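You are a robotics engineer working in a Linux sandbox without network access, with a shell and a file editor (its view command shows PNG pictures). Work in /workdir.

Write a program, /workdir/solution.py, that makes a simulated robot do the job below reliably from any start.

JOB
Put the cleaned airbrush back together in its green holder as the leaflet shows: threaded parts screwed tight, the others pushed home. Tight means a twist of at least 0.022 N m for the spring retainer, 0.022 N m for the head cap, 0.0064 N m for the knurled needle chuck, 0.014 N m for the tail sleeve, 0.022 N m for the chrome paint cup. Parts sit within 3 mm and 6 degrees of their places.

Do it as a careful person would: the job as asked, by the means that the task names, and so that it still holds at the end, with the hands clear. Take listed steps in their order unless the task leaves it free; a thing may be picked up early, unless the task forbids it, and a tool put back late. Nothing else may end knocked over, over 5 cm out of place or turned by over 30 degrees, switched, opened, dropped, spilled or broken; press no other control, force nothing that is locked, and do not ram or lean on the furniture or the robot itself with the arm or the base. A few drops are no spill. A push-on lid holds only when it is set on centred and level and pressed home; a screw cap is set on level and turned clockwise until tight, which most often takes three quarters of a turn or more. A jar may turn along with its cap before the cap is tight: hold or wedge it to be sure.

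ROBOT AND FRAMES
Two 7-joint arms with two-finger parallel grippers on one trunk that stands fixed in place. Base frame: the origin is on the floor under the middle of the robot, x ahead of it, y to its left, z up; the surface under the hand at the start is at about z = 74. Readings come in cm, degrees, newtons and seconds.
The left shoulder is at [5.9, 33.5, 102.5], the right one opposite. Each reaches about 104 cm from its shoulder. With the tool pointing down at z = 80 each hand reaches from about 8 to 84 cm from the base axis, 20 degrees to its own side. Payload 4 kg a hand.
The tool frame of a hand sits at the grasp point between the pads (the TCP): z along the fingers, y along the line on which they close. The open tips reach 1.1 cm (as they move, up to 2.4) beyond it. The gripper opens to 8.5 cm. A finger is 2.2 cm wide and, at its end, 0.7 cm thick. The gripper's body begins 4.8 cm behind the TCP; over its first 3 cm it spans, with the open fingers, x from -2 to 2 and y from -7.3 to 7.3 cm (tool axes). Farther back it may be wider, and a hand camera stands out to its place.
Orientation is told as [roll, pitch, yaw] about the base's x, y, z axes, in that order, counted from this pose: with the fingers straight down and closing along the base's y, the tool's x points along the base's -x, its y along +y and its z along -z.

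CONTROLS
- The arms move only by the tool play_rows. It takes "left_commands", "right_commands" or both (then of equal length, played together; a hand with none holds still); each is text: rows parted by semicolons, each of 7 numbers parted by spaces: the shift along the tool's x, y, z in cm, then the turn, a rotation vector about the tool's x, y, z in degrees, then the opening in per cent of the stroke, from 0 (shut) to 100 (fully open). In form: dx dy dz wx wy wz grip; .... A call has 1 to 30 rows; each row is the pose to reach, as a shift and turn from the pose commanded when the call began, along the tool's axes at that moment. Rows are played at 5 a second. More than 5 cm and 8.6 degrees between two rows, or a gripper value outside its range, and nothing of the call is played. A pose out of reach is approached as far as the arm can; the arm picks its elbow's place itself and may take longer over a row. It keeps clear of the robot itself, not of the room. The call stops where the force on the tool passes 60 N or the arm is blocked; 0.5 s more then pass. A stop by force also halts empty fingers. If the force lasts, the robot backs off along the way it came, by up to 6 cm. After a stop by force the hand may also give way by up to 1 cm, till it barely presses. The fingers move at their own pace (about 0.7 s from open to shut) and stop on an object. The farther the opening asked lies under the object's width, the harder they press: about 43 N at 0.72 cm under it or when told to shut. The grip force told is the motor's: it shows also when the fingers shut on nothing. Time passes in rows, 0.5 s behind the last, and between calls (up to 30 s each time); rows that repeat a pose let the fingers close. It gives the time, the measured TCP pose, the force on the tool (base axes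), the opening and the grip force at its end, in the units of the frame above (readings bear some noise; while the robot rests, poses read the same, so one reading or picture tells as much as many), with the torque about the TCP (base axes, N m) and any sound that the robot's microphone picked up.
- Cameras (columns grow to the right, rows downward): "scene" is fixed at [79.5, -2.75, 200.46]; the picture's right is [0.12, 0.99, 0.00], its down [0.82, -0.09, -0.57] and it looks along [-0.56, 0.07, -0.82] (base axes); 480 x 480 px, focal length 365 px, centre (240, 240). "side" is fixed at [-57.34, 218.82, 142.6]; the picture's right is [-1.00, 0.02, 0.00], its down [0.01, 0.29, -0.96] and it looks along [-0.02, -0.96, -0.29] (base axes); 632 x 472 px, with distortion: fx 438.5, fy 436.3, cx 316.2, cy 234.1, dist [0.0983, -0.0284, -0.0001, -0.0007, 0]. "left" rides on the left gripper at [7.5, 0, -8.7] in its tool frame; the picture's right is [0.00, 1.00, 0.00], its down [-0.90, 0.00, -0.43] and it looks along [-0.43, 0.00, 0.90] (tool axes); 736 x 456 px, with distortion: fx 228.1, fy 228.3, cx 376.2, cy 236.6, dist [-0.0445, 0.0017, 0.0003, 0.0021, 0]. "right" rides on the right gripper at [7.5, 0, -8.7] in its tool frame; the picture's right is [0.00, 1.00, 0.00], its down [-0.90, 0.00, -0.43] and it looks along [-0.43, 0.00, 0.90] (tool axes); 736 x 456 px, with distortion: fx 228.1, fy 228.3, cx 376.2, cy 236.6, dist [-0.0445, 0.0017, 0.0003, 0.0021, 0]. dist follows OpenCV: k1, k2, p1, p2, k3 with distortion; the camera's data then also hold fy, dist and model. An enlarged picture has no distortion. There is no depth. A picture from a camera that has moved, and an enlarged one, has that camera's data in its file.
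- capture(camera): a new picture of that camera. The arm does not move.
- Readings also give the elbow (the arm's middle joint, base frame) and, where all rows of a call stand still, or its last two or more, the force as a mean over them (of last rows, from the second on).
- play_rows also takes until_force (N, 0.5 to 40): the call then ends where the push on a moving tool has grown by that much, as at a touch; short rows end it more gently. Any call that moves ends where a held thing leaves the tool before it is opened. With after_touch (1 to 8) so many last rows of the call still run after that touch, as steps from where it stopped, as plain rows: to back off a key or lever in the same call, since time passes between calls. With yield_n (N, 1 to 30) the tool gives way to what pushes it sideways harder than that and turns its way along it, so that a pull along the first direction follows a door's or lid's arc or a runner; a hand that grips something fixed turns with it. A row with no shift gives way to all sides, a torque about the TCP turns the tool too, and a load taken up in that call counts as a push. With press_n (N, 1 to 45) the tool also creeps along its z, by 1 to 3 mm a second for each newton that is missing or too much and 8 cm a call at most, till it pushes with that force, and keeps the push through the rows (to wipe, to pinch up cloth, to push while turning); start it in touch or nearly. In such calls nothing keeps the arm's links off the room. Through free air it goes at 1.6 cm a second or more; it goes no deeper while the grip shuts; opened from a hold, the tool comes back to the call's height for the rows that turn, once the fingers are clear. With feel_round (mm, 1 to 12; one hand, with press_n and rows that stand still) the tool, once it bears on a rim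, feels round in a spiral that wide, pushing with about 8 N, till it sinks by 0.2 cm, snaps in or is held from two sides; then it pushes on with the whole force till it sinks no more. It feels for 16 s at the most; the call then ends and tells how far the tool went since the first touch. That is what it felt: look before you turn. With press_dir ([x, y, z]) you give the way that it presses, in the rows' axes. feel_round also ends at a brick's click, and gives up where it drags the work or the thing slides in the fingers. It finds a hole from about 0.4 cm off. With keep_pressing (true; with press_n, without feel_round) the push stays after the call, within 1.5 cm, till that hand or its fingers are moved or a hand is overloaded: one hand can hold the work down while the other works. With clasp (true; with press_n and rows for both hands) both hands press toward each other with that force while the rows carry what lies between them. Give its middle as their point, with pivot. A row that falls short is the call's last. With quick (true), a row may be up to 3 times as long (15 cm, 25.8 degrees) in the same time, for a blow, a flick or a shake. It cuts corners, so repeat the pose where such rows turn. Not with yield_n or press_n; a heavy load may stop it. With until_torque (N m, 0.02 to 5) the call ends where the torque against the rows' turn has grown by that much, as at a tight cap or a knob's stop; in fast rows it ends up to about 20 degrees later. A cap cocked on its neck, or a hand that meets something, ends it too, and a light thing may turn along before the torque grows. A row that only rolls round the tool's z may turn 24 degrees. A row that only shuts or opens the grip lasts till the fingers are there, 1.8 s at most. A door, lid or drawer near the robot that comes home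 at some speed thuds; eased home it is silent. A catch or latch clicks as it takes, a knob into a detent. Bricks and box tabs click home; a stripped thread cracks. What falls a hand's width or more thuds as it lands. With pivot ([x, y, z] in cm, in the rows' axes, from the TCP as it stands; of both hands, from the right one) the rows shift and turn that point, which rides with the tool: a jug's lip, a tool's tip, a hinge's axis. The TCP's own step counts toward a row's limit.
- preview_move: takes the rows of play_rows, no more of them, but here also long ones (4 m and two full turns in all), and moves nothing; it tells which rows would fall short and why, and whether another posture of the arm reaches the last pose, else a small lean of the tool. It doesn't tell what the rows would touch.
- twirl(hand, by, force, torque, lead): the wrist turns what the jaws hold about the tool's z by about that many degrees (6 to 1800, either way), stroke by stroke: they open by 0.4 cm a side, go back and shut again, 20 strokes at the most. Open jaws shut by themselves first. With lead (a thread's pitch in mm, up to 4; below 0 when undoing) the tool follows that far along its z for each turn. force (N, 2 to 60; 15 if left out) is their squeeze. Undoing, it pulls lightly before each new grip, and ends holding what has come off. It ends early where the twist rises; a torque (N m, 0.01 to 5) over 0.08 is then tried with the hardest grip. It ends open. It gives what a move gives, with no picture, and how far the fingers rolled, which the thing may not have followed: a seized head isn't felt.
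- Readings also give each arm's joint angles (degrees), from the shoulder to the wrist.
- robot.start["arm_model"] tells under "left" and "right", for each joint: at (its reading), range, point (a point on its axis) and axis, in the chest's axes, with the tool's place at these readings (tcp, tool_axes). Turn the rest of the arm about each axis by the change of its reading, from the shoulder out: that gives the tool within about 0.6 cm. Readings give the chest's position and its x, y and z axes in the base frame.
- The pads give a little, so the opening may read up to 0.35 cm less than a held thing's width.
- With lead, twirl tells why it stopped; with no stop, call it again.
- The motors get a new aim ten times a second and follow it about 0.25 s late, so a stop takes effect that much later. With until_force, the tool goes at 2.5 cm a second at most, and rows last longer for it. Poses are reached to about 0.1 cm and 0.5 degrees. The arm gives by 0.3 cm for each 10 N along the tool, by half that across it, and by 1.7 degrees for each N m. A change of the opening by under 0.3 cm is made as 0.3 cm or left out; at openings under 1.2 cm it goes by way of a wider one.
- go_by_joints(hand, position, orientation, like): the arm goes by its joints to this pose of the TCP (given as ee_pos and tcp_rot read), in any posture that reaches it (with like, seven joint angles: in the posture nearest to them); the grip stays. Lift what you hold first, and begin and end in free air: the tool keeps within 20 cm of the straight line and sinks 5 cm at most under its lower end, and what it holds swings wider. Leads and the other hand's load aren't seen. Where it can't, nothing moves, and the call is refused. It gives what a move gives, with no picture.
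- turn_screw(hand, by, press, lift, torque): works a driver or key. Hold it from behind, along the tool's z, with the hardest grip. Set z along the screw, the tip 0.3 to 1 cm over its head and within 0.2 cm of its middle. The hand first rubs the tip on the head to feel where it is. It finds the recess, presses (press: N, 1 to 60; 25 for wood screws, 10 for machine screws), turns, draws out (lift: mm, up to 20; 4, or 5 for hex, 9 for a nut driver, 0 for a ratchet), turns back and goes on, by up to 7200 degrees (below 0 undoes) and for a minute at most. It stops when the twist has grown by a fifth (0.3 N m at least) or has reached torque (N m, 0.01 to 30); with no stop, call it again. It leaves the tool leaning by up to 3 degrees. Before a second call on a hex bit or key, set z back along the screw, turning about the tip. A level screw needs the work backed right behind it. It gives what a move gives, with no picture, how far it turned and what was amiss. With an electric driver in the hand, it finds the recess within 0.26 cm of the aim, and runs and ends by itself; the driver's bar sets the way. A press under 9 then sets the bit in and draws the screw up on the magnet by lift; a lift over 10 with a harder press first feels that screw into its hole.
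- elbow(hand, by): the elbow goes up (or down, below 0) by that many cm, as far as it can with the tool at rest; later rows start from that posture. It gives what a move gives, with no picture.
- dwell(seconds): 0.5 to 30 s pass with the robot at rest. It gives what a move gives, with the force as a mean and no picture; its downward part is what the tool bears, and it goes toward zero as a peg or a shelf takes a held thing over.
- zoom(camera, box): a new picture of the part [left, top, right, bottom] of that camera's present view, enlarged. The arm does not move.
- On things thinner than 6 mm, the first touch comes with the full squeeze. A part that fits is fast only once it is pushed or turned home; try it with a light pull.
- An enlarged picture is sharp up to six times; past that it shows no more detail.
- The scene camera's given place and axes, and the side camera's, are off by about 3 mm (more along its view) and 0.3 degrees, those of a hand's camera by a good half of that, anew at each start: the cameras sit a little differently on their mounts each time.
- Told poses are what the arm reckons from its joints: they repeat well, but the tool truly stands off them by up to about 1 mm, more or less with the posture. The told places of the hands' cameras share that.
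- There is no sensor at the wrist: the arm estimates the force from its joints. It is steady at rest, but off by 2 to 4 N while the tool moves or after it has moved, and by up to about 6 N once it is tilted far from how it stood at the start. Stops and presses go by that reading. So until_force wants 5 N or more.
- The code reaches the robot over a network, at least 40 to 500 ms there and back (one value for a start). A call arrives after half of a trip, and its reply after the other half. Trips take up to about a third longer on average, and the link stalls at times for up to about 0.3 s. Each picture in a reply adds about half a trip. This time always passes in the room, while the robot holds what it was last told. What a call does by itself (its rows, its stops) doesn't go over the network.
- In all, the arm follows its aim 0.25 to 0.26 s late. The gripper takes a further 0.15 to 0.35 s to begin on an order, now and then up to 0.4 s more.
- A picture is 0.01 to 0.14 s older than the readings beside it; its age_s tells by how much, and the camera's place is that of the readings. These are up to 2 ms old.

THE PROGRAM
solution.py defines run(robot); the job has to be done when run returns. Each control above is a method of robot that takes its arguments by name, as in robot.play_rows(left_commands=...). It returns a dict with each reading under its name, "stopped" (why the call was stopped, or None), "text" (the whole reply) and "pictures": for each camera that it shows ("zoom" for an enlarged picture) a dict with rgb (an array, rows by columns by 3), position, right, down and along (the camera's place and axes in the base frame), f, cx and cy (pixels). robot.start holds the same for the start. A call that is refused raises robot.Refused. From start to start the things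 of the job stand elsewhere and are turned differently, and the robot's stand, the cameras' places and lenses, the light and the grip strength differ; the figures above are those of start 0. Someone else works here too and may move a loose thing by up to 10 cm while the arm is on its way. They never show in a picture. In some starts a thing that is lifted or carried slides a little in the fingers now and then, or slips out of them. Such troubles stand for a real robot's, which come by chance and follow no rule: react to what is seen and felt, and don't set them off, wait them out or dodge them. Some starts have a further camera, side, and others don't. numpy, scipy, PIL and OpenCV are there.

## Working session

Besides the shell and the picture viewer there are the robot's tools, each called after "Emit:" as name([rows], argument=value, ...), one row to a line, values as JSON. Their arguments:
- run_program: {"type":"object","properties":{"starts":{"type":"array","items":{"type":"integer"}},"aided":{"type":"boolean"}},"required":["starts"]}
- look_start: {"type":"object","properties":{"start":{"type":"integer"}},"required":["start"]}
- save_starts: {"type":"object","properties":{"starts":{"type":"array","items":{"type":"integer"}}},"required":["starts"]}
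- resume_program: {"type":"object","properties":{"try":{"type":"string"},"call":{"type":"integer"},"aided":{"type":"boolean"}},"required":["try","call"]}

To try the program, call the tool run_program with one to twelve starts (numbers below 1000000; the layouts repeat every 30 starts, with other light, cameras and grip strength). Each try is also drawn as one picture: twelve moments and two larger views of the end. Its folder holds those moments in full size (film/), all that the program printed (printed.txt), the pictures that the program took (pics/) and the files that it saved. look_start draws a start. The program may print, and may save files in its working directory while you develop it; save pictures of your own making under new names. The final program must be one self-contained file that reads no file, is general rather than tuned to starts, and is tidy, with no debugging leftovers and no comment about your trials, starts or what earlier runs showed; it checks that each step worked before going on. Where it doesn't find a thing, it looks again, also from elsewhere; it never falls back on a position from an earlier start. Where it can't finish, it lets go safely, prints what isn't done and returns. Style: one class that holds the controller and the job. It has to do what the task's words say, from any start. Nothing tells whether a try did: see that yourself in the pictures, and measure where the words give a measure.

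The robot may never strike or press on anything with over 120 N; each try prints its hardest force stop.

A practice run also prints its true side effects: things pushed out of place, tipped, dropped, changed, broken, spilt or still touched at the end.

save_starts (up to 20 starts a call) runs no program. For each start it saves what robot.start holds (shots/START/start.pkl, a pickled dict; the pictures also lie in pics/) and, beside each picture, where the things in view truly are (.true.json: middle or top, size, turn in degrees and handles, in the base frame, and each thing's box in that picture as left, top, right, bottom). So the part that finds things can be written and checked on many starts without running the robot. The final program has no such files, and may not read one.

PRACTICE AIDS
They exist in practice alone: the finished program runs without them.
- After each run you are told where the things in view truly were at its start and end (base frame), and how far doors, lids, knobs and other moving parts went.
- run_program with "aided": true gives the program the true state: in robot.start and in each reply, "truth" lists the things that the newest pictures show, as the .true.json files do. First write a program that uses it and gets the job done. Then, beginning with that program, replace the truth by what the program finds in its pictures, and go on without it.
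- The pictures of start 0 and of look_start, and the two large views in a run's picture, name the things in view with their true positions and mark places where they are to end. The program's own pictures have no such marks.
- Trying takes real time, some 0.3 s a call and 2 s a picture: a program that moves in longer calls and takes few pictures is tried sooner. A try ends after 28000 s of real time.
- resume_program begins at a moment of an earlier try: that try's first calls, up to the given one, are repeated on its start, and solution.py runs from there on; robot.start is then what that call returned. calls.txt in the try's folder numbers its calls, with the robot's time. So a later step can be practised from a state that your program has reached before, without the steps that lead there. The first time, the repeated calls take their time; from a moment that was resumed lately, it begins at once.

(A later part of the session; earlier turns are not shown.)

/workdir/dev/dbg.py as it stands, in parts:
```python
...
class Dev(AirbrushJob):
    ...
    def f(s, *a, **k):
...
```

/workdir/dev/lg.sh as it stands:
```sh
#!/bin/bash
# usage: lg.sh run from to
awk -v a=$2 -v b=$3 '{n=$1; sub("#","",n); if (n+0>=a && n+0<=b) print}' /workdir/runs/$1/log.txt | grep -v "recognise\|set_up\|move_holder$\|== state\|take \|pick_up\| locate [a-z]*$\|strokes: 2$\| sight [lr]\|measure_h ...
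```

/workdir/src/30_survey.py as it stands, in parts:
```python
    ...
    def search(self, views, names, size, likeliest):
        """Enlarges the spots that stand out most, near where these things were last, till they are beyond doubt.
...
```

```bash
cd /workdir; grep -n "fit_part" runs/057_start{2,3,15,11}/log.txt | grep -v state | sed 's/runs.057_//; s/log.txt//' | tr '\n' ' '; echo; dev/lg.sh 057_start2 930 1075
```

```text
start2/:90:#120 fit_part trigger start2/:134:#173 fit_part tube start2/:178:#246 fit_part tube start2/:238:#350 fit_part spring start2/:279:#398 fit_part retainer start2/:459:#628 fit_part retainer start2/:593:#803 fit_part retainer start2/:668:#925 fit_part nozzle start2/:770:#1076 fit_part nozzle start2/:860:#1210 fit_part nozzle start2/:955:#1357 fit_part nozzle start3/:112:#167 fit_part trigger start3/:156:#222 fit_part tube start3/:246:#346 fit_part tube start3/:307:#415 fit_part tube start3/:364:#469 fit_part tube start3/:379:#480 fit_part spring start3/:428:#548 fit_part retainer start3/:484:#628 fit_part nozzle start3/:498:#635 fit_part nozzle start3/:598:#789 fit_part nozzle start3/:704:#948 fit_part nozzle start3/:817:#1141 fit_part cap start3/:880:#1232 fit_part needle start3/:943:#1333 fit_part chuck start15/:102:#136 fit_part trigger start15/:160:#201 fit_part tube start15/:194:#259 fit_part tube start15/:218:#292 fit_part tube start15/:252:#346 fit_part tube start15/:311:#439 fit_part spring start15/:352:#484 fit_part retainer start15/:408:#564 fit_part nozzle start15/:421:#570 fit_part nozzle start15/:521:#716 fit_part nozzle start15/:627:#871 fit_part nozzle start15/:729:#1034 fit_part cap start15/:792:#1122 fit_part needle start15/:852:#1203 fit_part chuck start15/:939:#1312 fit_part tail start11/:104:#138 fit_part trigger start11/:148:#195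 fit_part tube start11/:196:#267 fit_part spring start11/:237:#318 fit_part retainer start11/:293:#402 fit_part nozzle start11/:354:#489 fit_part cap start11/:417:#589 fit_part needle start11/:477:#671 fit_part chuck start11/:534:#748 fit_part tail start11/:587:#835 fit_part cup start11/:653:#946 fit_part lid 
#931 grasp left nozzle
#942 fit106 locate s0.78 by [0.04 0.04 0.02] [0. 0. 0.] 0.3s
#942 -> [40.74  8.92 77.27] t0.0 h0.0 true [40.7, 8.9, 77.3] y-90 t0
#946 fit107 locate s0.87 by [0.01 0.02 0.  ] [0. 0. 0.] 0.1s
#946 -> [40.75  8.94 77.27] t0.0 h0.0 true [40.7, 8.9, 77.3] y-90 t0
#948 -> l [40.79, 8.95, 79.31] F [0.1 0.4 3.3] w 0.73 50 [-0.1, -0.1, 30.0] [ 64.  43.  44. 111. 137. -44. -24.]
#951 steady_barrel right
#959 fit108 locate s0.56 by [-0.08  0.02  0.13] [ 0.   0.  -0.1] 4.8s
#959 -> [35.07  7.41 78.63] t0.0 h85.7 true [35.1, 7.4, 78.5] y-94 t0
#963 fit109 locate s0.51 by [-0.01 -0.01  0.  ] [0. 0. 0.] 1.1s
#963 -> [35.06  7.41 78.63] t0.0 h85.7 true [35.1, 7.4, 78.5] y-94 t0
#965 -> r [35.07, 7.87, 84.02] F [-2.8 -0.4  2.9] w 1.28 51 [0.0, 0.0, -94.2] [  78.   43.   39.   93.  149.  -56. -123.]
#965 line_up left nozzle
#966 REFUSED go_by_joints it found no way there; nothing moved {'hand': 'left', 'position': [35.96715733906945, 19.91175572441748, 93.00174532570762], 'orientation': [-0.1000000000007634
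#968 REFUSED go_by_joints it found no way there; nothing moved {'hand': 'left', 'position': [35.96715733906945, 19.91175572441748, 93.00174532570762], 'orientation': [-0.1000000000007634
#978 fit110 sight s0.58 by [ 0.04 -0.12 -0.1 ] [0. 0. 0.] 2.1s
#979 fit111 agreeing s0.48 by [-0.08  0.02 -0.  ] [0. 0. 0.] 0.5s
#979 fit112 measure_held s0.81 by [ 0.02  0.   -0.07] [0.  1.7 0. ] 0.6s
#979 fit113 measure_held s0.81 by [ 0.02  0.   -0.07] [-0.   1.7  0. ] 0.7s
#979 fit114 measure_held s0.79 by [-0.01  0.   -0.01] [0. 0. 0.] 0.4s
#979 -> in hand [0.05 0.   2.86] [ 0.  0. -1.] [35.63 14.96 82.18] t90.0 h85.8 true [35.6, 15.0, 82.2] y-4 t90
#979 enter left nozzle
#985 slide_in left nozzle 0.3
#987 -> push 5.4 short 0.71 [35.69 14.87 82.01] dF [0.6 5.4 1.4] w 0.73
#988 >> the left tool went since the first touch: [0.11, -0.12, 0.05]
#988 -> push 7.8 short 0.68 [35.77 14.76 82.06] dF [0.9 7.8 1.8] w 0.73
#990 slide_in left nozzle 0.3
#993 -> push 5.3 short 0.67 [35.75 14.8  82.02] dF [-1.2  5.4  2.9] w 0.73
#995 slide_in left nozzle 0.3
#998 -> push 5.4 short 0.66 [35.78 14.79 82.01] dF [-1.2  5.5  3.5] w 0.73
#1000 slide_in left nozzle 0.3
#1003 -> push 5.2 short 0.69 [35.7  14.83 81.99] dF [1.2 5.1 3.4] w 0.73
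#1005 slide_in left nozzle 0.3
#1009 -> push 7.0 short 0.70 [35.69 14.82 82.02] dF [0.1 7.  0.5] w 0.73
#1011 slide_in left nozzle 0.3
#1014 -> push 6.8 short 0.72 [35.74 14.83 82.05] dF [ 0.8  6.7 -1.1] w 0.73
#1016 slide_in left nozzle 0.3
#1019 -> push 5.4 short 0.71 [35.74 14.82 82.06] dF [-1.6  5.6  0.6] w 0.73
#1021 slide_in left nozzle 0.3
#1024 -> push 6.7 short 0.69 [35.81 14.82 82.05] dF [-3.4  7.  -0.1] w 0.73
#1025 >> the left tool went since the first touch: [0.03, -0.08, 0.01]
#1025 -> push 7.6 short 0.67 [35.83 14.73 82.07] dF [-1.9  7.8  2.4] w 0.73
#1027 slide_in left nozzle 0.3
#1030 -> push 5.9 short 0.65 [35.81 14.76 82.  ] dF [-0.9  6.   3.3] w 0.73
#1032 slide_in left nozzle 0.3
#1035 -> push 5.4 short 0.67 [35.78 14.8  81.95] dF [-1.2  5.6  4.3] w 0.73
#1037 slide_in left nozzle 0.3
#1041 -> push 5.8 short 0.67 [35.69 14.82 81.9 ] dF [0.3 5.8 4.8] w 0.73
#1043 slide_in left nozzle 0.3
#1046 -> push 5.3 short 0.69 [35.66 14.81 81.91] dF [1.7 5.2 3.2] w 0.73
#1048 slide_in left nozzle 0.3
#1052 -> push 6.5 short 0.67 [35.6  14.78 82.  ] dF [1.5 6.4 0.3] w 0.68
#1054 slide_in left nozzle 0.3
#1057 -> push 5.7 short 0.67 [35.61 14.79 82.12] dF [2.9 5.5 0. ] w 0.68
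#1059 slide_in left nozzle 0.3
#1062 -> push 5.8 short 0.65 [35.69 14.76 82.21] dF [0.8 5.8 0.8] w 0.68
#1063 >> the left tool went since the first touch: [0.1, -0.07, 0.0]
#1063 -> push 7.8 short 0.64 [35.78 14.69 82.19] dF [1.4 7.7 2.4] w 0.68
#1065 slide_in left nozzle 0.3
#1068 -> push 5.6 short 0.66 [35.77 14.73 82.18] dF [-1.8  5.8  2.2] w 0.68
#1071 TROUBLE the nozzle doesn't go in ['enter', 'work_in']
#1071  l [35.86, 16.02, 82.06] F [ 1.6  0.3 -0.6] w 0.68 51 [65.8, 89.3, 152.1] [-34.  77. -13. 115. 123. -73.   2.]
#1071  r [35.1, 7.88, 83.97] F [ 0.2 -2.8  1.1] w 1.28 51 [0.0, -0.2, -94.2] [  78.   43.   39.   93.  149.  -56. -123.]
#1071 recover
```

```bash
cd /workdir; for s in 11 8 19 0 6 9 14 17; do echo "=== $s"; a=$(grep -m1 "line_up left nozzle" runs/057_start$s/log.txt | sed 's/^ *#//; s/ .*//'); dev/lg.sh 057_start$s $((a+10)) $((a+140)) | awk '/fit_part|recover/{exit} {print}' | grep -v "slide_in\|REFUSED\|agreeing\|measure_held\|enter\|push_home\|measure_short left\|grip_again" | cut -c1-135 | head -24; done
```

```text
=== 11
#465 fit80 sight s0.55 by [ 0.09 -0.04 -0.02] [0. 0. 0.] 2.1s
#466 -> in hand [0.   0.06 2.87] [ 0.  0. -1.] [39.62 13.67 82.22] t89.8 h84.7 true [39.6, 13.7, 82.1] y-5 t90
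#472 -> push 5.5 short 0.53 [39.79 13.37 82.13] dF [-0.5  5.6  0.7] w 0.67
#473 >> the left tool went since the first touch: [-0.05, -0.21, -0.02]
#474 -> push 8.3 short 0.43 [39.78 13.18 82.11] dF [-2.   8.5  3.6] w 0.67
#475 -> push 10.2 short 0.42 [39.76 13.15 82.12] dF [-1.1 10.3  3.9] w 0.67
#478 -> push 12.3 short 0.35 [39.73 13.05 82.11] dF [-0.5 12.4  3.5] w 0.67
#480 -> push 15.8 short 0.24 [39.77 12.9  82.11] dF [-1.8 16.   3.3] w 0.67
#483 -> push 18.5 short 0.14 [39.74 12.75 82.11] dF [-1.  18.7  5.5] w 0.67
#484 >> heard: snap
#488 fit85 measure_short s0.62 by [-0.01 -0.34  0.  ] [0. 0. 0.] 0.1s
#488 -> short 0.06 [39.48 10.84 82.08] t90.0 h84.7 true [39.4, 10.9, 82.0] y-6 t93 barrel [39.02  5.85 82.08] true [39.0, 6.4, 80.6] y1
=== 8
#596 fit94 sight s0.56 by [ 0.05  0.07 -0.12] [0. 0. 0.] 2.1s
#597 -> in hand [-0.11  0.03  2.87] [ 0.  0. -1.] [30.49 14.71 82.19] t90.0 h85.3 true [30.5, 14.7, 82.1] y-4 t90
#603 -> push 6.1 short 0.50 [30.62 14.65 82.2 ] dF [-1.1  6.3  0.2] w 0.68
#604 >> the left tool went since the first touch: [-0.08, -0.34, -0.05]
#604 -> push 7.7 short 0.31 [30.54 14.3  82.14] dF [-0.6  7.8 -0.3] w 0.68
#605 -> push 12.9 short 0.32 [30.54 14.29 82.12] dF [-1.2 13.   2.7] w 0.68
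#607 -> push 13.1 short 0.24 [30.58 14.19 82.13] dF [-1.1 13.2  3.6] w 0.68
#609 -> push 17.1 short 0.18 [30.62 14.07 82.12] dF [-2.6 17.4  3.9] w 0.68
#612 -> push 19.1 short 0.05 [30.6  13.88 82.12] dF [-2.6 19.4  6.1] w 0.68
#613 >> heard: snap
#617 fit99 measure_short s0.65 by [-0.05 -0.38 -0.  ] [0. 0. 0.] 0.1s
#617 -> short 0.02 [30.49 12.06 82.06] t90.0 h85.2 true [30.5, 12.0, 82.0] y-5 t92 barrel [30.08  7.11 82.06] true [30.1, 7.5, 80.6] y1
=== 19
#450 fit82 sight s0.54 by [-0.02  0.15 -0.09] [0. 0. 0.] 2.0s
#451 -> in hand [0.02 0.01 2.83] [ 0.  0. -1.] [34.3  18.07 82.17] t90.1 h87.5 true [34.3, 17.9, 82.2] y-3 t90
#461 -> push 6.2 short 0.56 [34.29 18.01 82.02] dF [0.9 6.2 0.1] w 0.68
#462 >> the left tool went since the first touch: [-0.1, -0.31, 0.04]
#462 -> push 8.2 short 0.38 [34.2  17.69 82.06] dF [0.1 8.2 0.2] w 0.68
#464 -> push 9.9 short 0.38 [34.22 17.67 82.07] dF [0.1 9.9 0.3] w 0.68
#467 -> push 13.2 short 0.26 [34.19 17.51 82.05] dF [ 2.4 13.1  1.4] w 0.68
#470 -> push 16.0 short 0.15 [34.2  17.35 82.05] dF [ 1.4 16.   1.8] w 0.68
#471 >> heard: snap
#475 fit87 measure_short s0.58 by [-0.03 -0.39 -0.  ] [0. 0. 0.] 0.1s
#475 -> short 0.01 [34.25 15.43 82.01] t90.0 h87.5 true [34.2, 15.3, 82.1] y-1 t91 barrel [34.03 10.47 82.01] true [34.0, 10.8, 80.7] y
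=== 0
#998 fit105 sight s0.56 by [-0.1  -0.02 -0.05] [0. 0. 0.] 1.6s
#999 -> in hand [-0.    0.03  2.83] [ 0.  0. -1.] [31.06 11.99 82.12] t89.7 h84.5 true [31.1, 12.0, 82.1] y-5 t90
#1009 -> push 5.1 short 0.65 [31.09 11.91 82.1 ] dF [-0.3  5.1  0.9] w 0.71
#1010 >> the left tool went since the first touch: [-0.02, -0.39, 0.14]
#1012 -> push 10.1 short 0.42 [31.01 11.45 82.19] dF [ 1.2 10.  -1.8] w 0.69
#1014 -> push 12.7 short 0.36 [31.04 11.36 82.23] dF [-0.3 12.8 -2.6] w 0.69
#1018 -> push 16.5 short 0.26 [31.   11.17 82.25] dF [ 0.4 16.5 -0.2] w 0.69
#1021 -> push 19.8 short 0.17 [31.02 10.98 82.23] dF [-2.2 20.1 -0.2] w 0.69
#1022 >> heard: snap
#1026 fit110 measure_short s0.64 by [-0.03 -0.37  0.  ] [0. 0. 0.] 0.1s
#1026 -> short 0.03 [30.89  9.11 82.07] t90.0 h84.7 true [30.9, 9.1, 82.1] y-5 t92 barrel [30.43  4.15 82.07] true [30.5, 4.6, 80.7] y-
=== 6
#489 fit82 sight s0.55 by [0.07 0.21 0.16] [0. 0. 0.] 2.2s
#490 -> in hand [-0.04 -0.01  2.92] [ 0.  0. -1.] [38.28 22.03 81.92] t89.9 h86.8 true [38.3, 21.9, 81.9] y-3 t90
#496 -> push 5.6 short 0.50 [38.35 22.11 82.18] dF [0.2 5.6 3.8] w 0.68
#497 >> the left tool went since the first touch: [0.01, -0.3, -0.1]
#497 -> push 7.9 short 0.32 [38.37 21.81 82.06] dF [0.  7.9 1.1] w 0.68
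#498 -> push 10.0 short 0.33 [38.36 21.79 82.05] dF [-4.2 10.2  3.8] w 0.68
#500 -> push 12.8 short 0.31 [38.34 21.75 82.04] dF [-2.8 13.   3.6] w 0.68
#505 -> push 17.1 short 0.25 [38.35 21.56 82.03] dF [ 0.3 17.1  4.2] w 0.68
#508 -> push 19.3 short 0.02 [38.38 21.26 81.97] dF [-3.8 19.6  2.8] w 0.68
#513 fit87 measure_short s0.49 by [0.01 0.05 0.  ] [0. 0. 0.] 0.1s
#513 TROUBLE the nozzle isn't on the barrel ['measure_short']
#513  l [38.44, 23.45, 82.01] F [-1.7 -0.4 -2.4] w 1.79 0 [18.9, 89.6, 105.5] [-39.  75.  -9. 106. 130. -82.  -5.]
#513  r [38.02, 14.71, 83.78] F [-1.6 -5.   4.1] w 1.27 38 [0.1, -0.7, -93.2] [  77.   52.   41.   75.  146.  -66. -126.]
=== 9
#441 fit81 sight s0.54 by [0.03 0.16 0.11] [0. 0. 0.] 1.7s
#442 -> in hand [-0.02  0.    2.88] [ 0.  0. -1.] [40.5  14.99 82.01] t90.0 h86.1 true [40.5, 15.0, 82.0] y-4 t90
#452 -> push 6.7 short 0.67 [40.51 15.12 82.13] dF [0.9 6.7 3.4] w 0.69
#453 >> the left tool went since the first touch: [0.0, -0.18, -0.02]
#453 -> push 7.8 short 0.61 [40.53 14.94 82.09] dF [-0.1  7.8  1.5] w 0.69
#458 -> push 6.6 short 0.63 [40.6  14.99 82.06] dF [-1.6  6.7  0.3] w 0.69
#463 -> push 5.4 short 0.64 [40.55 14.99 81.99] dF [0.4 5.4 1.8] w 0.69
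#469 -> push 5.9 short 0.62 [40.48 15.   81.98] dF [1.4 5.8 3.5] w 0.69
#474 -> push 5.1 short 0.60 [40.46 15.   82.06] dF [1.3 5.  2.9] w 0.69
#480 -> push 5.2 short 0.62 [40.49 15.01 82.11] dF [1.3 5.1 1.1] w 0.69
#485 -> push 6.3 short 0.63 [40.57 15.02 82.12] dF [-0.8  6.3 -0.1] w 0.69
#491 -> push 6.0 short 0.61 [40.66 14.96 82.07] dF [-1.7  6.2  1.2] w 0.69
#492 >> the left tool went since the first touch: [-0.14, -0.11, -0.01]
#493 -> push 8.9 short 0.58 [40.5  14.83 82.07] dF [0.4 8.8 0.9] w 0.69
#497 -> push 5.8 short 0.59 [40.6  14.91 81.98] dF [-1.2  5.9  1.3] w 0.69
#503 -> push 6.3 short 0.58 [40.51 14.93 81.91] dF [-0.7  6.4  0.8] w 0.69
#508 -> push 5.1 short 0.55 [40.43 14.94 81.93] dF [0.8 5.  2.3] w 0.69
#515 -> push 6.5 short 0.56 [40.39 14.9  81.94] dF [1.5 6.4 1. ] w 0.69
#521 -> push 5.2 short 0.41 [40.27 14.79 82.1 ] dF [1.6 5.1 1.8] w 0.69
#522 -> push 9.1 short 0.41 [40.26 14.76 82.11] dF [1.4 9.1 2.8] w 0.69
#525 -> push 12.9 short 0.39 [40.35 14.62 82.07] dF [ 2.  12.8  2.4] w 0.69
#529 -> push 16.3 short 0.25 [40.35 14.39 82.  ] dF [ 1.8 16.2  3.6] w 0.69
#533 -> push 19.1 short -0.01 [40.37 14.04 81.92] dF [ 2.7 18.9  2.6] w 0.69
#538 fit86 measure_short s0.30 by [-0.19 -0.45 -0.  ] [0. 0. 0.] 0.1s
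=== 14
#673 fit89 sight s0.57 by [-0.09 -0.01 -0.17] [0. 0. 0.] 1.7s
#674 -> in hand [0.04 0.06 2.83] [ 0.  0. -1.] [29.43 16.95 82.21] t89.9 h89.2 true [29.5, 16.9, 82.3] y-1 t90
#680 -> push 5.4 short 0.61 [29.47 16.8  81.87] dF [-0.5  5.4  0.9] w 0.68
#681 >> the left tool went since the first touch: [0.03, -0.18, -0.02]
#682 -> push 11.2 short 0.47 [29.52 16.61 81.85] dF [-3.8 11.3  3.9] w 0.68
#688 -> push 6.3 short 0.57 [29.56 16.71 81.82] dF [-5.6  6.4  2.4] w 0.68
#693 -> push 5.2 short 0.60 [29.71 16.74 81.67] dF [-1.1  5.3  1. ] w 0.68
#699 -> push 7.5 short 0.57 [29.59 16.71 81.65] dF [-0.1  7.5 -0.6] w 0.68
#705 -> push 6.0 short 0.55 [29.51 16.69 81.73] dF [ 0.1  6.  -0.4] w 0.68
#711 -> push 6.3 short 0.56 [29.55 16.7  81.81] dF [-3.1  6.4 -1.5] w 0.68
#716 -> push 5.2 short 0.55 [29.58 16.71 81.8 ] dF [-3.3  5.3 -0.1] w 0.68
#722 -> push 6.7 short 0.54 [29.82 16.67 81.74] dF [0.  6.7 0. ] w 0.68
#723 >> the left tool went since the first touch: [0.09, -0.49, -0.28] | stopped in row 4 (left hand): it sank and bears again, or is h
#725 -> push 10.2 short 0.07 [29.93 16.16 81.43] dF [-0.5 10.2  1.8] w 0.68
#728 -> push 13.3 short 0.04 [30.01 16.07 81.38] dF [ 0.7 13.3  0.6] w 0.68
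#731 -> push 15.6 short 0.04 [30.   15.99 81.35] dF [ 0.  15.6  1.9] w 0.68
#734 -> push 19.5 short 0.01 [30.03 15.87 81.31] dF [-1.4 19.6  2.3] w 0.68
#739 fit94 measure_short s0.15 by [-0.04 -0.46  0.  ] [0. 0. 0.] 0.1s
#739 TROUBLE the nozzle isn't on the barrel ['measure_short']
#739  l [29.97, 18.47, 81.49] F [ 3.2  2.8 -2. ] w 1.79 0 [-44.3, 90.0, 44.5] [-41.  79.  -8. 123. 127. -70.  13.]
#739  r [29.34, 9.57, 83.95] F [-0.8 -6.1  5.1] w 1.27 42 [-0.1, -0.6, -91.3] [  87.   42.   41.   96.  148.  -55. -125.]
=== 17
#637 fit78 sight s0.57 by [ 0.    0.09 -0.15] [0. 0. 0.] 1.8s
#638 -> in hand [-0.02 -0.01  2.86] [ 0.  0. -1.] [41.   21.43 82.08] t90.2 h85.2 true [41.0, 21.3, 82.1] y-5 t90
#648 -> push 6.9 short 0.77 [40.94 21.56 82.09] dF [-1.9  7.1  1.4] w 0.68
#649 >> the left tool went since the first touch: [-0.15, -0.23, 0.03]
#649 -> push 7.5 short 0.64 [40.81 21.29 82.11] dF [-0.4  7.6  0.1] w 0.68
#654 -> push 6.5 short 0.65 [40.9  21.38 81.95] dF [-0.   6.5  3.2] w 0.68
#660 -> push 5.6 short 0.60 [40.89 21.37 81.81] dF [-0.7  5.6  0.6] w 0.68
#667 -> push 6.7 short 0.60 [40.83 21.34 81.83] dF [-1.   6.8  1.1] w 0.68
#671 -> push 5.5 short 0.62 [40.77 21.4  81.96] dF [-0.1  5.5  0.5] w 0.68
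#676 -> push 5.2 short 0.65 [40.79 21.43 82.01] dF [ 0.4  5.2 -1.4] w 0.68
#683 -> push 6.3 short 0.63 [40.89 21.36 81.99] dF [1.4 6.2 1. ] w 0.68
#688 -> push 5.3 short 0.64 [41.05 21.38 81.96] dF [-1.4  5.4  2.1] w 0.68
#689 >> the left tool went since the first touch: [-0.03, -0.1, -0.02]
#689 -> push 7.8 short 0.58 [40.99 21.25 81.94] dF [-2.   8.   1.3] w 0.68
#695 -> push 7.1 short 0.57 [41.06 21.28 81.95] dF [-3.7  7.4  1.2] w 0.68
#700 -> push 5.6 short 0.62 [41.01 21.32 81.87] dF [-2.4  5.9  3.8] w 0.68
#706 -> push 5.5 short 0.57 [40.89 21.3  81.87] dF [-1.5  5.6  0.8] w 0.68
#711 -> push 5.8 short 0.60 [40.86 21.35 81.92] dF [0.2 5.8 1.6] w 0.68
#718 -> push 6.3 short 0.62 [40.84 21.34 81.99] dF [1.  6.2 0.5] w 0.68
#724 -> push 7.0 short 0.62 [40.86 21.34 82.1 ] dF [1.6 6.9 1.5] w 0.68
#729 -> push 6.0 short 0.62 [40.96 21.36 82.21] dF [-1.3  6.1  1.6] w 0.68
#730 >> the left tool went since the first touch: [-0.01, -0.08, -0.01]
#731 -> push 8.5 short 0.60 [40.97 21.25 82.23] dF [-1.1  8.6  3.9] w 0.68
#735 -> push 5.3 short 0.63 [40.93 21.33 82.22] dF [1.6 5.2 3.2] w 0.68
```

```bash
cd /workdir; f() { dev/lg.sh "$@" | grep -v "slide_in\|REFUSED\|enter r\|push_home\|measure_short [lr]\|grip_again" | cut -c1-150; }; f 057_start2 173 400
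```

```text
#173 fit_part tube
#177 grasp right tube
#186 fit48 locate s0.81 by [-0.04  0.02 -0.  ] [0. 0. 0.] 0.3s
#186 -> [ 44.13 -15.17  77.1 ] t0.0 h0.0 true [44.1, -15.2, 77.1] y-90 t0
#190 fit49 locate s0.81 by [ 0.03 -0.   -0.  ] [0. 0. 0.] 0.1s
#190 -> [ 44.16 -15.18  77.1 ] t0.0 h0.0 true [44.1, -15.2, 77.1] y-90 t0
#192 -> r [44.19, -15.21, 80.51] F [-1.1 -1.1  1.1] w 0.48 48 [-0.1, 0.2, 15.0] [ 58.  44.  51. 111. 134. -49.  33.]
#194 steady_barrel left
#202 fit50 locate s0.51 by [0.09 0.59 0.31] [-0.  -0.   0.2] 4.0s
#202 -> [34.86  5.36 78.55] t0.0 h86.6 true [34.8, 5.3, 78.5] y-94 t0
#206 fit51 locate s0.50 by [-0.02 -0.    0.  ] [0. 0. 0.] 0.6s
#206 -> [34.84  5.36 78.55] t0.0 h86.6 true [34.8, 5.3, 78.5] y-94 t0
#208 -> l [34.88, 5.86, 83.92] F [0.6 0.  2.5] w 1.28 50 [0.1, 0.0, 86.5] [ 76.  35.  47. 114. 145. -47. -95.]
#208 line_up right tube
#219 fit52 sight s0.55 by [-0.08 -0.05  0.1 ] [0. 0. 0.] 1.0s
#220 fit53 agreeing s0.46 by [ 0.06 -0.09 -0.03] [0. 0. 0.] 0.3s
#220 fit54 measure_held s0.31 by [-0.69  0.03 -0.11] [ 0.  -5.6 -0. ] 0.8s
#220 fit55 measure_held s0.74 by [-0.93  0.01 -0.08] [  0.  -15.6  -0. ] 2.0s
#220 -> in hand [-0.93  0.01  5.53] [ 0.27 -0.   -0.96] [34.25 -1.81 81.81] t75.9 h273.2 true [34.3, -1.9, 81.8] y176 t76
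#230 put_down right
#238 TROUBLE the tube hung askew in the fingers ['line_up']
#238  l [46.36, 36.33, 105.92] F [-2.  -0.1  0.5] w 2.35 0 [-0.1, -0.1, 0.2] [ 46.  24.  74.  90. 157. -84.  30.]
#238  r [48.16, -3.63, 84.24] F [-1.8 -1.8  0.2] w 1.61 0 [0.1, 0.0, -0.1] [ 62.  46.  47.  90. 142. -60.  -4.]
#238 recover
#240 find tube
#246 -> tube s0.71 [46.55 -3.87 75.25] t92.6 h178.0 true [46.6, -3.6, 75.2] y-91 t93
#246 fit_part tube
#247 grasp left tube
#255 fit56 locate s0.85 by [ 0.03  0.27 -0.01] [-0.  -0.3  1.5] 1.4s
#255 -> [46.59 -3.66 75.23] t92.9 h179.5 true [46.6, -3.6, 75.2] y-91 t93
#259 fit57 locate s0.75 by [0.04 0.   0.  ] [0. 0. 0.] 0.2s
#259 -> [46.63 -3.66 75.23] t92.9 h179.5 true [46.6, -3.6, 75.2] y-91 t93
#268 -> l [47.14, -3.63, 77.39] F [0.2 1.6 3.5] w 0.44 48 [0.0, -0.1, -0.5] [ 64.  55.  42.  84. 139. -56. -11.]
#269 hand_over left
#272 grasp right tube
#281 fit58 locate s0.75 by [-0.12  0.16 -0.08] [-2.1  0.   0.8] 1.2s
#281 -> [51.5  -5.69 89.98] t87.9 h270.7 true [51.6, -5.8, 89.9] y0 t89
#285 fit59 locate s0.73 by [-0.02 -0.   -0.03] [0. 0. 0.] 0.2s
#285 -> [51.48 -5.69 89.95] t87.9 h270.7 true [51.6, -5.8, 89.9] y0 t89
#292 -> r [51.54, -9.06, 90.04] F [-1.2 -1.   1.7] w 0.44 48 [0.9, 88.0, -88.5] [-21.  66. -18. 100. 109. -76. -20.]
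#297 steady_barrel left
#305 fit60 locate s0.52 by [ 0.1   0.12 -0.05] [ 0.   0.  -2.2] 3.9s
#305 -> [34.86  5.37 78.5 ] t0.0 h86.6 true [34.8, 5.3, 78.5] y-94 t0
#309 fit61 locate s0.45 by [-0.01  0.03  0.  ] [0. 0. 0.] 0.6s
#309 -> [34.86  5.39 78.5 ] t0.0 h86.6 true [34.8, 5.3, 78.5] y-94 t0
#316 -> l [34.87, 5.89, 83.88] F [1.5 0.1 1.4] w 1.28 51 [0.1, -0.1, 86.7] [ 76.  35.  47. 114. 145. -46. -95.]
#316 line_up right tube
#325 fit62 sight s0.54 by [-0.14 -0.09  0.18] [0. 0. 0.] 1.0s
#326 fit63 agreeing s0.46 by [ 0.12 -0.07 -0.03] [0. 0. 0.] 0.3s
#326 fit64 measure_held s0.73 by [ 0.05 -0.01 -0.11] [-0.   0.9  0. ] 0.8s
#326 fit65 measure_held s0.72 by [ 0.05 -0.01 -0.13] [0.  0.8 0. ] 1.9s
#326 fit66 measure_held s0.73 by [-0.01  0.   -0.  ] [0. 0. 0.] 0.4s
#326 -> in hand [ 0.06 -0.01  5.46] [ 0.  0. -1.] [34.47 -1.9  82.02] t89.8 h266.2 true [34.5, -2.0, 82.0] y-4 t91
#340 -> push -0.9 short 0.27 [34.44 -0.84 82.08] dF [ 1.5  0.8 -2. ] w 0.44
#343 >> heard: snap
#345 -> push 10.0 short -0.00 [34.49 -0.46 82.07] dF [  0.3 -10.    0.3] w 0.44
#349 fit67 measure_short s0.70 by [0.   0.47 0.  ] [0. 0. 0.] 0.1s
#349 -> short -0.07 [34.64  2.82 82.17] t90.0 h266.7 true [34.7, 2.7, 82.1] y-3 t90 barrel [34.79  5.35 82.17] true [34.9, 5.8, 80.6] y6 t90
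#350 fit_part spring
#350 grasp right spring
#363 fit68 locate s0.60 by [-0.01  0.04 -0.12] [0. 0. 0.] 0.3s
#363 -> [ 51.14 -15.11  76.88] t0.0 h0.0 true [51.1, -15.1, 77.0] y-90 t0
#367 fit69 locate s0.67 by [-0.01 -0.02  0.  ] [0. 0. 0.] 0.1s
#367 -> [ 51.13 -15.13  76.88] t0.0 h0.0 true [51.1, -15.1, 77.0] y-90 t0
#371 -> r [51.13, -15.14, 79.39] F [-1.7 -1.7  2.1] w 0.79 51 [0.2, -0.3, 30.0] [ 49.  48.  45.  99. 137. -51.  45.]
#373 steady_barrel left
#373 line_up right spring
#384 fit70 sight s0.79 by [ 0.01  0.03 -0.02] [0. 0. 0.] 1.1s
#385 fit71 agreeing s0.64 by [ 0.08 -0.09 -0.02] [0. 0. 0.] 0.3s
#385 fit72 measure_held s0.75 by [ 0.06 -0.03 -0.02] [-0.  -1.3 -0. ] 0.5s
#385 fit73 measure_held s0.75 by [ 0.06 -0.03 -0.02] [ 0.  -1.2 -0. ] 1.0s
#385 fit74 measure_held s0.73 by [0.02 0.   0.  ] [0. 0. 0.] 0.4s
#385 -> in hand [ 0.09 -0.02  3.2 ] [ 0.  0. -1.] [34.38 -2.14 82.26] t89.7 h266.6 true [34.4, -2.2, 82.2] y176 t90
#392 -> push 0.5 short 0.21 [34.5  -0.37 82.02] dF [ 0.3 -0.5  0.4] w 0.79
#394 -> push 0.9 short -0.04 [34.48 -0.12 82.01] dF [ 0.9 -0.9  1.1] w 0.79
#397 fit75 measure_short s0.51 by [0.02 0.39 0.  ] [0. 0. 0.] 0.1s
#397 -> short 0.01 [34.62  2.32 82.16] t90.0 h266.7 true [34.7, 2.3, 82.0] y177 t90 barrel [34.8   5.38 82.16] true [34.9, 5.8, 80.6] y9 t90
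#398 fit_part retainer
#398 grasp right retainer
```

```bash
cd /workdir; f() { dev/lg.sh "$@" | grep -v "slide_in\|REFUSED\|enter r\|push_home\|measure_short [lr]\|grip_again\|locate" | cut -c1-150; }; f 057_start2 400 800 | awk '/push/{n++; if (n>8 && n%3) next} {print}'
```

```text
#409 -> [ 37.2  -22.16  76.9 ] t0.0 h0.0 true [37.2, -22.2, 76.9] y-90 t0
#413 -> [ 37.2  -22.15  76.9 ] t0.0 h0.0 true [37.2, -22.2, 76.9] y-90 t0
#415 -> r [37.18, -22.18, 79.16] F [ 0.5 -1.   0.7] w 1.21 51 [0.1, 0.1, 45.1] [ 60.  42.  59. 129. 123. -43.  85.]
#417 steady_barrel left
#417 line_up right retainer
#427 fit78 sight s0.67 by [ 0.03  0.06 -0.03] [0. 0. 0.] 1.3s
#428 fit79 agreeing s0.54 by [ 0.06 -0.17 -0.03] [0. 0. 0.] 0.4s
#428 fit80 measure_held s0.38 by [0.1  0.01 0.13] [ 0.   0.2 -0. ] 0.9s
#428 fit81 measure_held s0.38 by [0.1  0.01 0.13] [-0.   0.1 -0. ] 1.7s
#428 fit82 measure_held s0.42 by [-0.26 -0.    0.75] [-0.   2.5 -0. ] 1.8s
#428 fit83 measure_held s0.38 by [-0.03 -0.01 -0.02] [0. 0. 0.] 0.6s
#428 -> in hand [-0.33 -0.01  3.79] [ 0.  0. -1.] [34.23 -1.54 81.89] t90.2 h266.6 true [34.4, -2.2, 82.2] y177 t90
#436 -> push 5.6 short 1.78 [34.39 -2.59 82.46] dF [-0.3 -5.6  0.5] w 1.21
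#439 -> push 10.0 short 1.82 [34.44 -2.52 82.49] dF [ -0.8 -10.    1.8] w 1.21
#440 -> push 10.3 short 1.83 [34.45 -2.5  82.48] dF [  1.5 -10.4   2.2] w 1.21
#442 -> push 8.9 short 1.82 [34.41 -2.47 82.45] dF [-0.1 -8.9  0.5] w 1.21
#450 -> push 6.3 short 1.79 [34.48 -2.45 82.52] dF [ 1.2 -6.4  2.9] w 1.21
#452 -> push 9.0 short 1.79 [34.52 -2.43 82.57] dF [-0.6 -9.   1. ] w 1.21
#453 -> push 7.9 short 1.81 [34.49 -2.41 82.55] dF [ 0.4 -7.9  1.1] w 1.21
#454 -> push 8.6 short 1.82 [34.5  -2.4  82.51] dF [ 0.1 -8.7  2.5] w 1.21
#461 -> push 5.8 short 1.77 [34.39 -2.38 82.49] dF [ 0.5 -5.8  0.8] w 1.21
#468 -> push 7.8 short 1.79 [34.42 -2.3  82.49] dF [-0.6 -7.8 -0.5] w 1.21
#480 -> push 7.8 short 1.78 [34.39 -2.2  82.5 ] dF [ 0.4 -7.9 -0.1] w 1.21
#490 -> push 7.6 short 1.78 [34.34 -2.15 82.42] dF [ 1.2 -7.7  0.8] w 1.21
#500 -> push 5.5 short 1.79 [34.4  -2.09 82.36] dF [ 1.8 -5.6  1.2] w 1.21
#505 -> push 8.7 short 1.80 [34.42 -2.03 82.33] dF [-0.2 -8.7 -1. ] w 1.21
#517 -> push 8.6 short 1.79 [34.49 -1.95 82.41] dF [ 2.  -8.8  1.8] w 1.21
#528 -> push 8.3 short 1.76 [34.62 -1.86 82.52] dF [ 0.1 -8.3  1.4] w 1.21
#537 -> push 6.1 short 1.77 [34.53 -1.81 82.54] dF [-0.5 -6.   0.7] w 1.21
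#541 -> push 7.9 short 1.78 [34.6  -1.76 82.52] dF [ 0.4 -8.   1.5] w 1.21
#554 -> push 9.3 short 1.78 [34.54 -1.67 82.66] dF [-1.  -9.3  2.2] w 1.21
#564 -> push 7.5 short 1.11 [34.46 -0.95 82.74] dF [-0.6 -7.5  3.8] w 1.21
#572 -> push 5.6 short 1.12 [34.34 -0.91 82.66] dF [ 1.4 -5.7  2.1] w 1.21
#578 -> push 9.7 short 1.10 [34.37 -0.83 82.65] dF [ 0.9 -9.8  5.3] w 1.21
#587 -> push 8.0 short 1.07 [34.31 -0.77 82.6 ] dF [ 1.5 -8.1  6.6] w 1.21
#596 -> push 7.9 short 1.08 [34.34 -0.75 82.59] dF [-1.3 -7.9  4.4] w 1.21
#606 -> push 6.9 short 1.08 [34.39 -0.7  82.54] dF [-1.5 -6.8 10.7] w 1.21
#609 -> push 7.9 short 1.10 [34.41 -0.66 82.53] dF [-1.4 -7.9  9.9] w 1.21
#619 -> push 9.0 short 1.07 [34.45 -0.61 82.49] dF [ 0.3 -9.   5.6] w 1.21
#623 >> heard: pop
#623 TROUBLE the retainer doesn't go in ['enter', 'work_in']
#623  l [35.12, 7.12, 83.88] F [ 1.7 -0.3  1.6] w 1.28 51 [0.0, -1.5, 86.8] [ 76.  35.  48. 115. 146. -46. -95.]
#623  r [34.5, -3.47, 82.44] F [-2.3 -1.7  1.8] w 1.21 51 [132.3, 90.0, 39.1] [-17.  82. -15. 128.  93. -71.  27.]
#623 recover
#628 fit_part retainer
#631 steady_barrel left
#639 -> [35.13  6.67 78.55] t0.0 h86.2 true [35.1, 6.7, 78.5] y-94 t0
#643 -> [35.11  6.82 78.55] t0.0 h86.2 true [35.1, 6.7, 78.5] y-94 t0
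#646 -> l [35.14, 7.36, 83.91] F [0.6 0.4 3.1] w 1.28 51 [0.0, 0.1, 86.1] [ 74.  34.  48. 116. 144. -46. -92.]
#646 line_up right retainer
#657 fit86 sight s0.34 by [-0.1  -0.15  0.12] [0. 0. 0.] 1.7s
#658 fit87 agreeing s0.33 by [ 0.08 -0.1  -0.02] [0. 0. 0.] 0.5s
#658 fit88 measure_held s0.38 by [ 0.11  0.02 -0.17] [0.  1.5 0. ] 1.1s
#658 fit89 measure_held s0.40 by [ 0.4   0.02 -0.64] [0.  0.1 0. ] 2.1s
#658 fit90 measure_held s0.41 by [ 0.41  0.03 -0.69] [ 0.  -0.7  0. ] 2.1s
#658 fit91 measure_held s0.40 by [-0.01 -0.01  0.05] [0. 0. 0.] 0.8s
#658 -> in hand [0.07 0.01 3.15] [ 0.  0. -1.] [34.77 -1.46 82.4 ] t89.9 h266.1 true [34.8, -1.5, 82.4] y176 t90
#673 -> push 9.7 short 1.37 [34.54 -0.19 82.31] dF [ 0.4 -9.8  8.9] w 1.21
#685 -> push 7.3 short 1.98 [34.69 -0.74 82.08] dF [ 2.6 -7.5 10.4] w 1.21
#693 -> push 8.1 short 1.39 [34.63 -0.11 82.18] dF [ 0.4 -8.2  9.7] w 1.21
#705 -> push 8.8 short 1.39 [34.71 -0.09 82.16] dF [ 0.9 -8.9  6. ] w 1.21
#716 -> push 9.4 short 1.38 [34.58  0.03 82.19] dF [-0.8 -9.4  7.4] w 1.21
#723 -> push 6.2 short 1.32 [34.44  0.12 82.18] dF [ 0.8 -6.3  7.6] w 1.21
#730 -> push 9.2 short 1.31 [34.5   0.21 82.2 ] dF [ 0.6 -9.2  7.7] w 1.21
#739 -> push 7.5 short 1.32 [34.56  0.24 82.16] dF [ 0.4 -7.6  9.2] w 1.21
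#748 -> push 9.2 short 1.33 [34.69  0.28 82.07] dF [-0.6 -9.2 12.1] w 1.21
#757 -> push 5.8 short 1.25 [34.77  0.37 82.07] dF [ 0.5 -5.9  5.7] w 1.21
#762 -> push 8.3 short 1.22 [34.87  0.47 82.  ] dF [ 2.2 -8.5  8.4] w 1.21
#771 -> push 7.6 short 1.17 [34.85  0.58 82.16] dF [ 2.3 -7.8  8.5] w 1.21
#777 -> push -0.7 short 0.32 [34.73  1.41 82.33] dF [2.1 0.5 1.9] w 1.21
#777 screw_tight right retainer
#782 >> fingers rolled: 0.0 | strokes: 0 | stopped: the jaws are shut, and hold nothing
#786 fit92 measure_short s0.09 by [ 0.08  0.42 -0.  ] [0. 0. 0.] 0.1s
#786 TROUBLE the retainer isn't on the barrel ['measure_short']
#786  l [35.17, 7.99, 83.92] F [2.8 2.7 2.1] w 1.28 51 [0.0, 0.1, 86.1] [ 74.  34.  48. 116. 144. -45. -91.]
#786  r [34.63, -0.37, 82.34] F [-1.8  0.   1. ] w 1.47 0 [121.8, 90.0, 28.0] [-12.  82. -17. 128.  87. -73.  30.]
#786 recover
#791 find retainer
#799 -> retainer s0.49 [35.11 -0.71 75.7 ] t173.5 h122.9 true [34.9, -0.1, 75.7] y-150 t180
```

```bash
cd /workdir; python3 - <<'E'
import re,glob,collections
import numpy as np
# table of measure_held results against truth
rows=collections.defaultdict(list)
for s in (0,2,3,4,6,8,9,11,14,15,17,19):
    L=open(f'runs/057_start{s}/log.txt').read().split('\n'); name=None; fits=[]
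    for l in L:
        m=re.search(r'line_up \w+ (\w+)',l)
        if m and 'state' not in l: name=m[1]; fits=[]
        if 'seat_barrel' in l: name=None
        m=re.search(r'measure_held s([\d.]+) by \[(.*?)\] \[(.*?)\]',l)
        if m: fits.append((float(m[1]),np.array(m[2].split(),float),np.array(m[3].split(),float)))
        m=re.search(r'in hand \[(.*?)\] \[(.*?)\] \[(.*?)\] t.*true \[(.*?)\]',l)
        if m and name:
            e=np.array(m[3].split(),float)-np.array(m[4].split(','),float)
            rows[name].append(f"{s}:"+'/'.join('%d'%(f[0]*100) for f in fits if np.any(f[2]))+(' x%.2f z%.2f r%.0f'%(fits[-1-(not np.any(fits[-1][2]))][1][0],fits[-1-(not np.any(fits[-1][2]))][1][2],fits[-1-(not np.any(fits[-1][2]))][2][1]))+(' ERR%s'%e.round(1) if np.abs(e).max()>0.21 else ''))
for n in rows: print(n,' | '.join(rows[n]))
E
```

```text
trigger 0:52/55 x0.05 z-0.12 r1 | 2:44/44/44 x-0.04 z-0.01 r-3 | 3:54/54 x0.04 z-0.11 r1 ERR[-0.  -0.   0.3] | 4:53/54 x-0.02 z0.01 r-2 | 6:53 x-0.01 z-0.03 r0 | 8:50/49/50 x-0.06 z-0.07 r-1 ERR[-0.1  0.   0.3] | 9:50/50/50 x-0.04 z-0.02 r-1 | 11:46/47/46 x0.08 z-0.08 r0 | 14:50/50/50 x0.07 z-0.01 r1 | 15:33/48/37 x-0.16 z-0.51 r-15 ERR[-0.1 -0.1  0.4] | 17:52/52 x0.01 z-0.12 r1 ERR[-0.1  0.1  0.2] | 19:53/53 x-0.05 z-0.01 r-0
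tube 0:15/73 x-1.00 z0.03 r-15 | 0:41/74 x0.77 z-0.04 r13 | 2:31/74 x-0.93 z-0.08 r-16 | 2:73/72 x0.05 z-0.13 r1 | 3:5/23/38 x2.16 z0.21 r33 ERR[-0.3  0.  -0.1] | 4:34/72 x-0.98 z-0.04 r-15 | 4:71/72 x-0.07 z-0.05 r-0 | 6:28/79 x1.07 z0.32 r15 | 8:54/79 x-0.83 z0.03 r-12 | 8:70/71 x-0.04 z-0.03 r2 | 9:46/78 x0.64 z0.31 r8 | 11:76/78 x0.54 z0.16 r8 | 14:71/75 x-0.53 z0.07 r-8 | 15:15/74 x1.15 z-0.16 r18 | 17:73/74 x0.24 z0.38 r4 | 19:25/82 x0.97 z0.25 r14
spring 0:62/67 x0.05 z0.12 r1 | 2:75/75 x0.06 z-0.02 r-1 | 3:71/71 x-0.02 z-0.04 r2 | 4:71/71 x-0.02 z0.06 r1 | 6:68/68 x-0.07 z0.17 r2 | 8:74/76 x-0.04 z0.08 r1 | 9:72/72 x-0.03 z0.02 r-1 | 11:73/77 x-0.00 z0.04 r-1 | 14:71/71 x-0.01 z-0.05 r-0 | 15:62/68 x-0.04 z0.05 r2 | 17:75/74 x-0.03 z0.03 r-1 | 19:71/73 x-0.01 z0.10 r1
retainer 0:38/38/40 x-0.25 z0.83 r4 ERR[ 0.   0.8 -0.3] | 0:37/37/37 x-0.00 z-0.07 r-2 ERR[-0.1  0.6 -0.3] | 2:38/38/42 x-0.26 z0.75 r2 ERR[-0.2  0.7 -0.3] | 2:38/40/41 x0.41 z-0.69 r-1 | 2:42/41/42 x-0.13 z-0.05 r1 | 3:39/41/42 x-0.00 z-0.01 r-0 | 4:41/42/42 x-0.04 z0.10 r0 ERR[ 0.1  0.2 -0.1] | 6:39/39/40 x0.05 z0.21 r1 | 8:40/40/40 x-0.01 z0.11 r0 | 9:40/40/40 x-0.08 z0.21 r0 | 11:39/40/40 x-0.01 z0.13 r1 | 14:39/39/43 x-0.32 z0.71 r3 ERR[-0.1  0.6 -0.4] | 14:38/43/44 x0.36 z-0.52 r1 | 15:41/40/39 x-0.06 z0.07 r0 | 17:37/37/41 x-0.35 z0.80 r2 ERR[-0.2  0.7 -0.2] | 19:35/40/39 x-0.24 z0.76 r3
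nozzle 0:81/81 x-0.03 z-0.04 r2 | 2:81/81 x0.02 z-0.07 r2 | 2:80/80 x-0.11 z-0.08 r-5 | 2:77/82 x0.14 z0.01 r12 | 3:83/83 x-0.02 z0.03 r2 | 3:81/81 x0.19 z-0.04 r14 | 3:82/82 x0.01 z-0.02 r0 | 6:85/85 x-0.01 z0.04 r1 | 8:87/87 x-0.04 z0.01 r2 | 9:82/82 x0.01 z-0.04 r2 | 11:78/78 x0.03 z-0.06 r1 | 14:85/83 x0.04 z-0.08 r1 | 15:82/82 x-0.04 z-0.13 r1 | 15:81/80 x0.08 z-0.01 r7 | 15:81/81 x-0.05 z-0.03 r0 | 17:87/87 x-0.01 z-0.04 r1 | 17:84/84 x-0.05 z-0.08 r-2 | 19:83/83 x0.01 z-0.07 r0
cap 0:73/73 x0.04 z-0.09 r-1 | 3:71/70 x-0.02 z0.00 r-0 | 6:72/72 x-0.03 z0.05 r1 | 6:35/73 x-0.20 z0.93 r-0 | 8:76/76 x-0.06 z-0.02 r-1 | 9:64/64 x-0.00 z-0.01 r0 | 9:67/71 x0.00 z0.03 r-1 | 11:73/72 x-0.11 z-0.06 r-3 | 14:73/78 x-0.09 z0.00 r-1 | 15:71/71 x-0.01 z-0.02 r-1 | 17:77/76 x-0.02 z0.00 r-1 | 19:75/75 x0.02 z-0.09 r-1
needle 0:85/84 x0.06 z0.13 r-1 | 3:87/84 x-0.15 z0.10 r-4 | 6:96/96 x-0.01 z0.29 r-0 ERR[0.  0.5 0.1] | 8:95/95 x0.13 z-0.11 r0 | 9:94/94 x0.02 z0.17 r-0 | 11: x0.04 z-0.04 r0 | 14: x-0.01 z0.17 r-0 | 15:97 x0.04 z0.23 r0 ERR[ 0.1  0.2 -0.1] | 17:91 x0.08 z0.23 r-0 ERR[-0.1  0.2  0.1] | 19:94/94 x0.09 z0.09 r0
chuck 0:53/53 x0.05 z0.19 r-1 | 3:55/55 x0.04 z0.01 r-2 | 6:57/57 x-0.14 z0.29 r-0 ERR[0.1 0.2 0.1] | 8:62/62 x-0.01 z0.10 r-2 | 11:63/63 x-0.05 z0.10 r-1 | 14:60/60 x0.07 z0.03 r-1 | 15:55/55 x0.04 z0.11 r-0 | 17:59/59 x-0.11 z0.20 r-1 | 19:62/62 x-0.04 z0.23 r-1
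tail 0:80 x0.05 z0.22 r0 | 6:82/82 x0.04 z0.27 r0 | 8: x0.02 z0.15 r0 | 11:83/82 x0.01 z0.12 r0 | 14:81/81 x0.05 z0.19 r0 | 15:78/78 x0.24 z0.21 r0 ERR[ 0.   0.3 -0.1] | 19:83/83 x0.03 z0.21 r0
cup 6:64/64 x0.06 z-0.11 r2 | 8:65/64 x-0.07 z-0.04 r1 | 11:64/64 x0.08 z-0.06 r2 | 19:61/61 x0.03 z-0.09 r2
lid 6:53/53 x0.01 z0.04 r-0 | 8:60/60 x-0.11 z0.01 r0 | 11:53 x-0.07 z0.06 r0 | 19: x-0.06 z0.04 r-0
```

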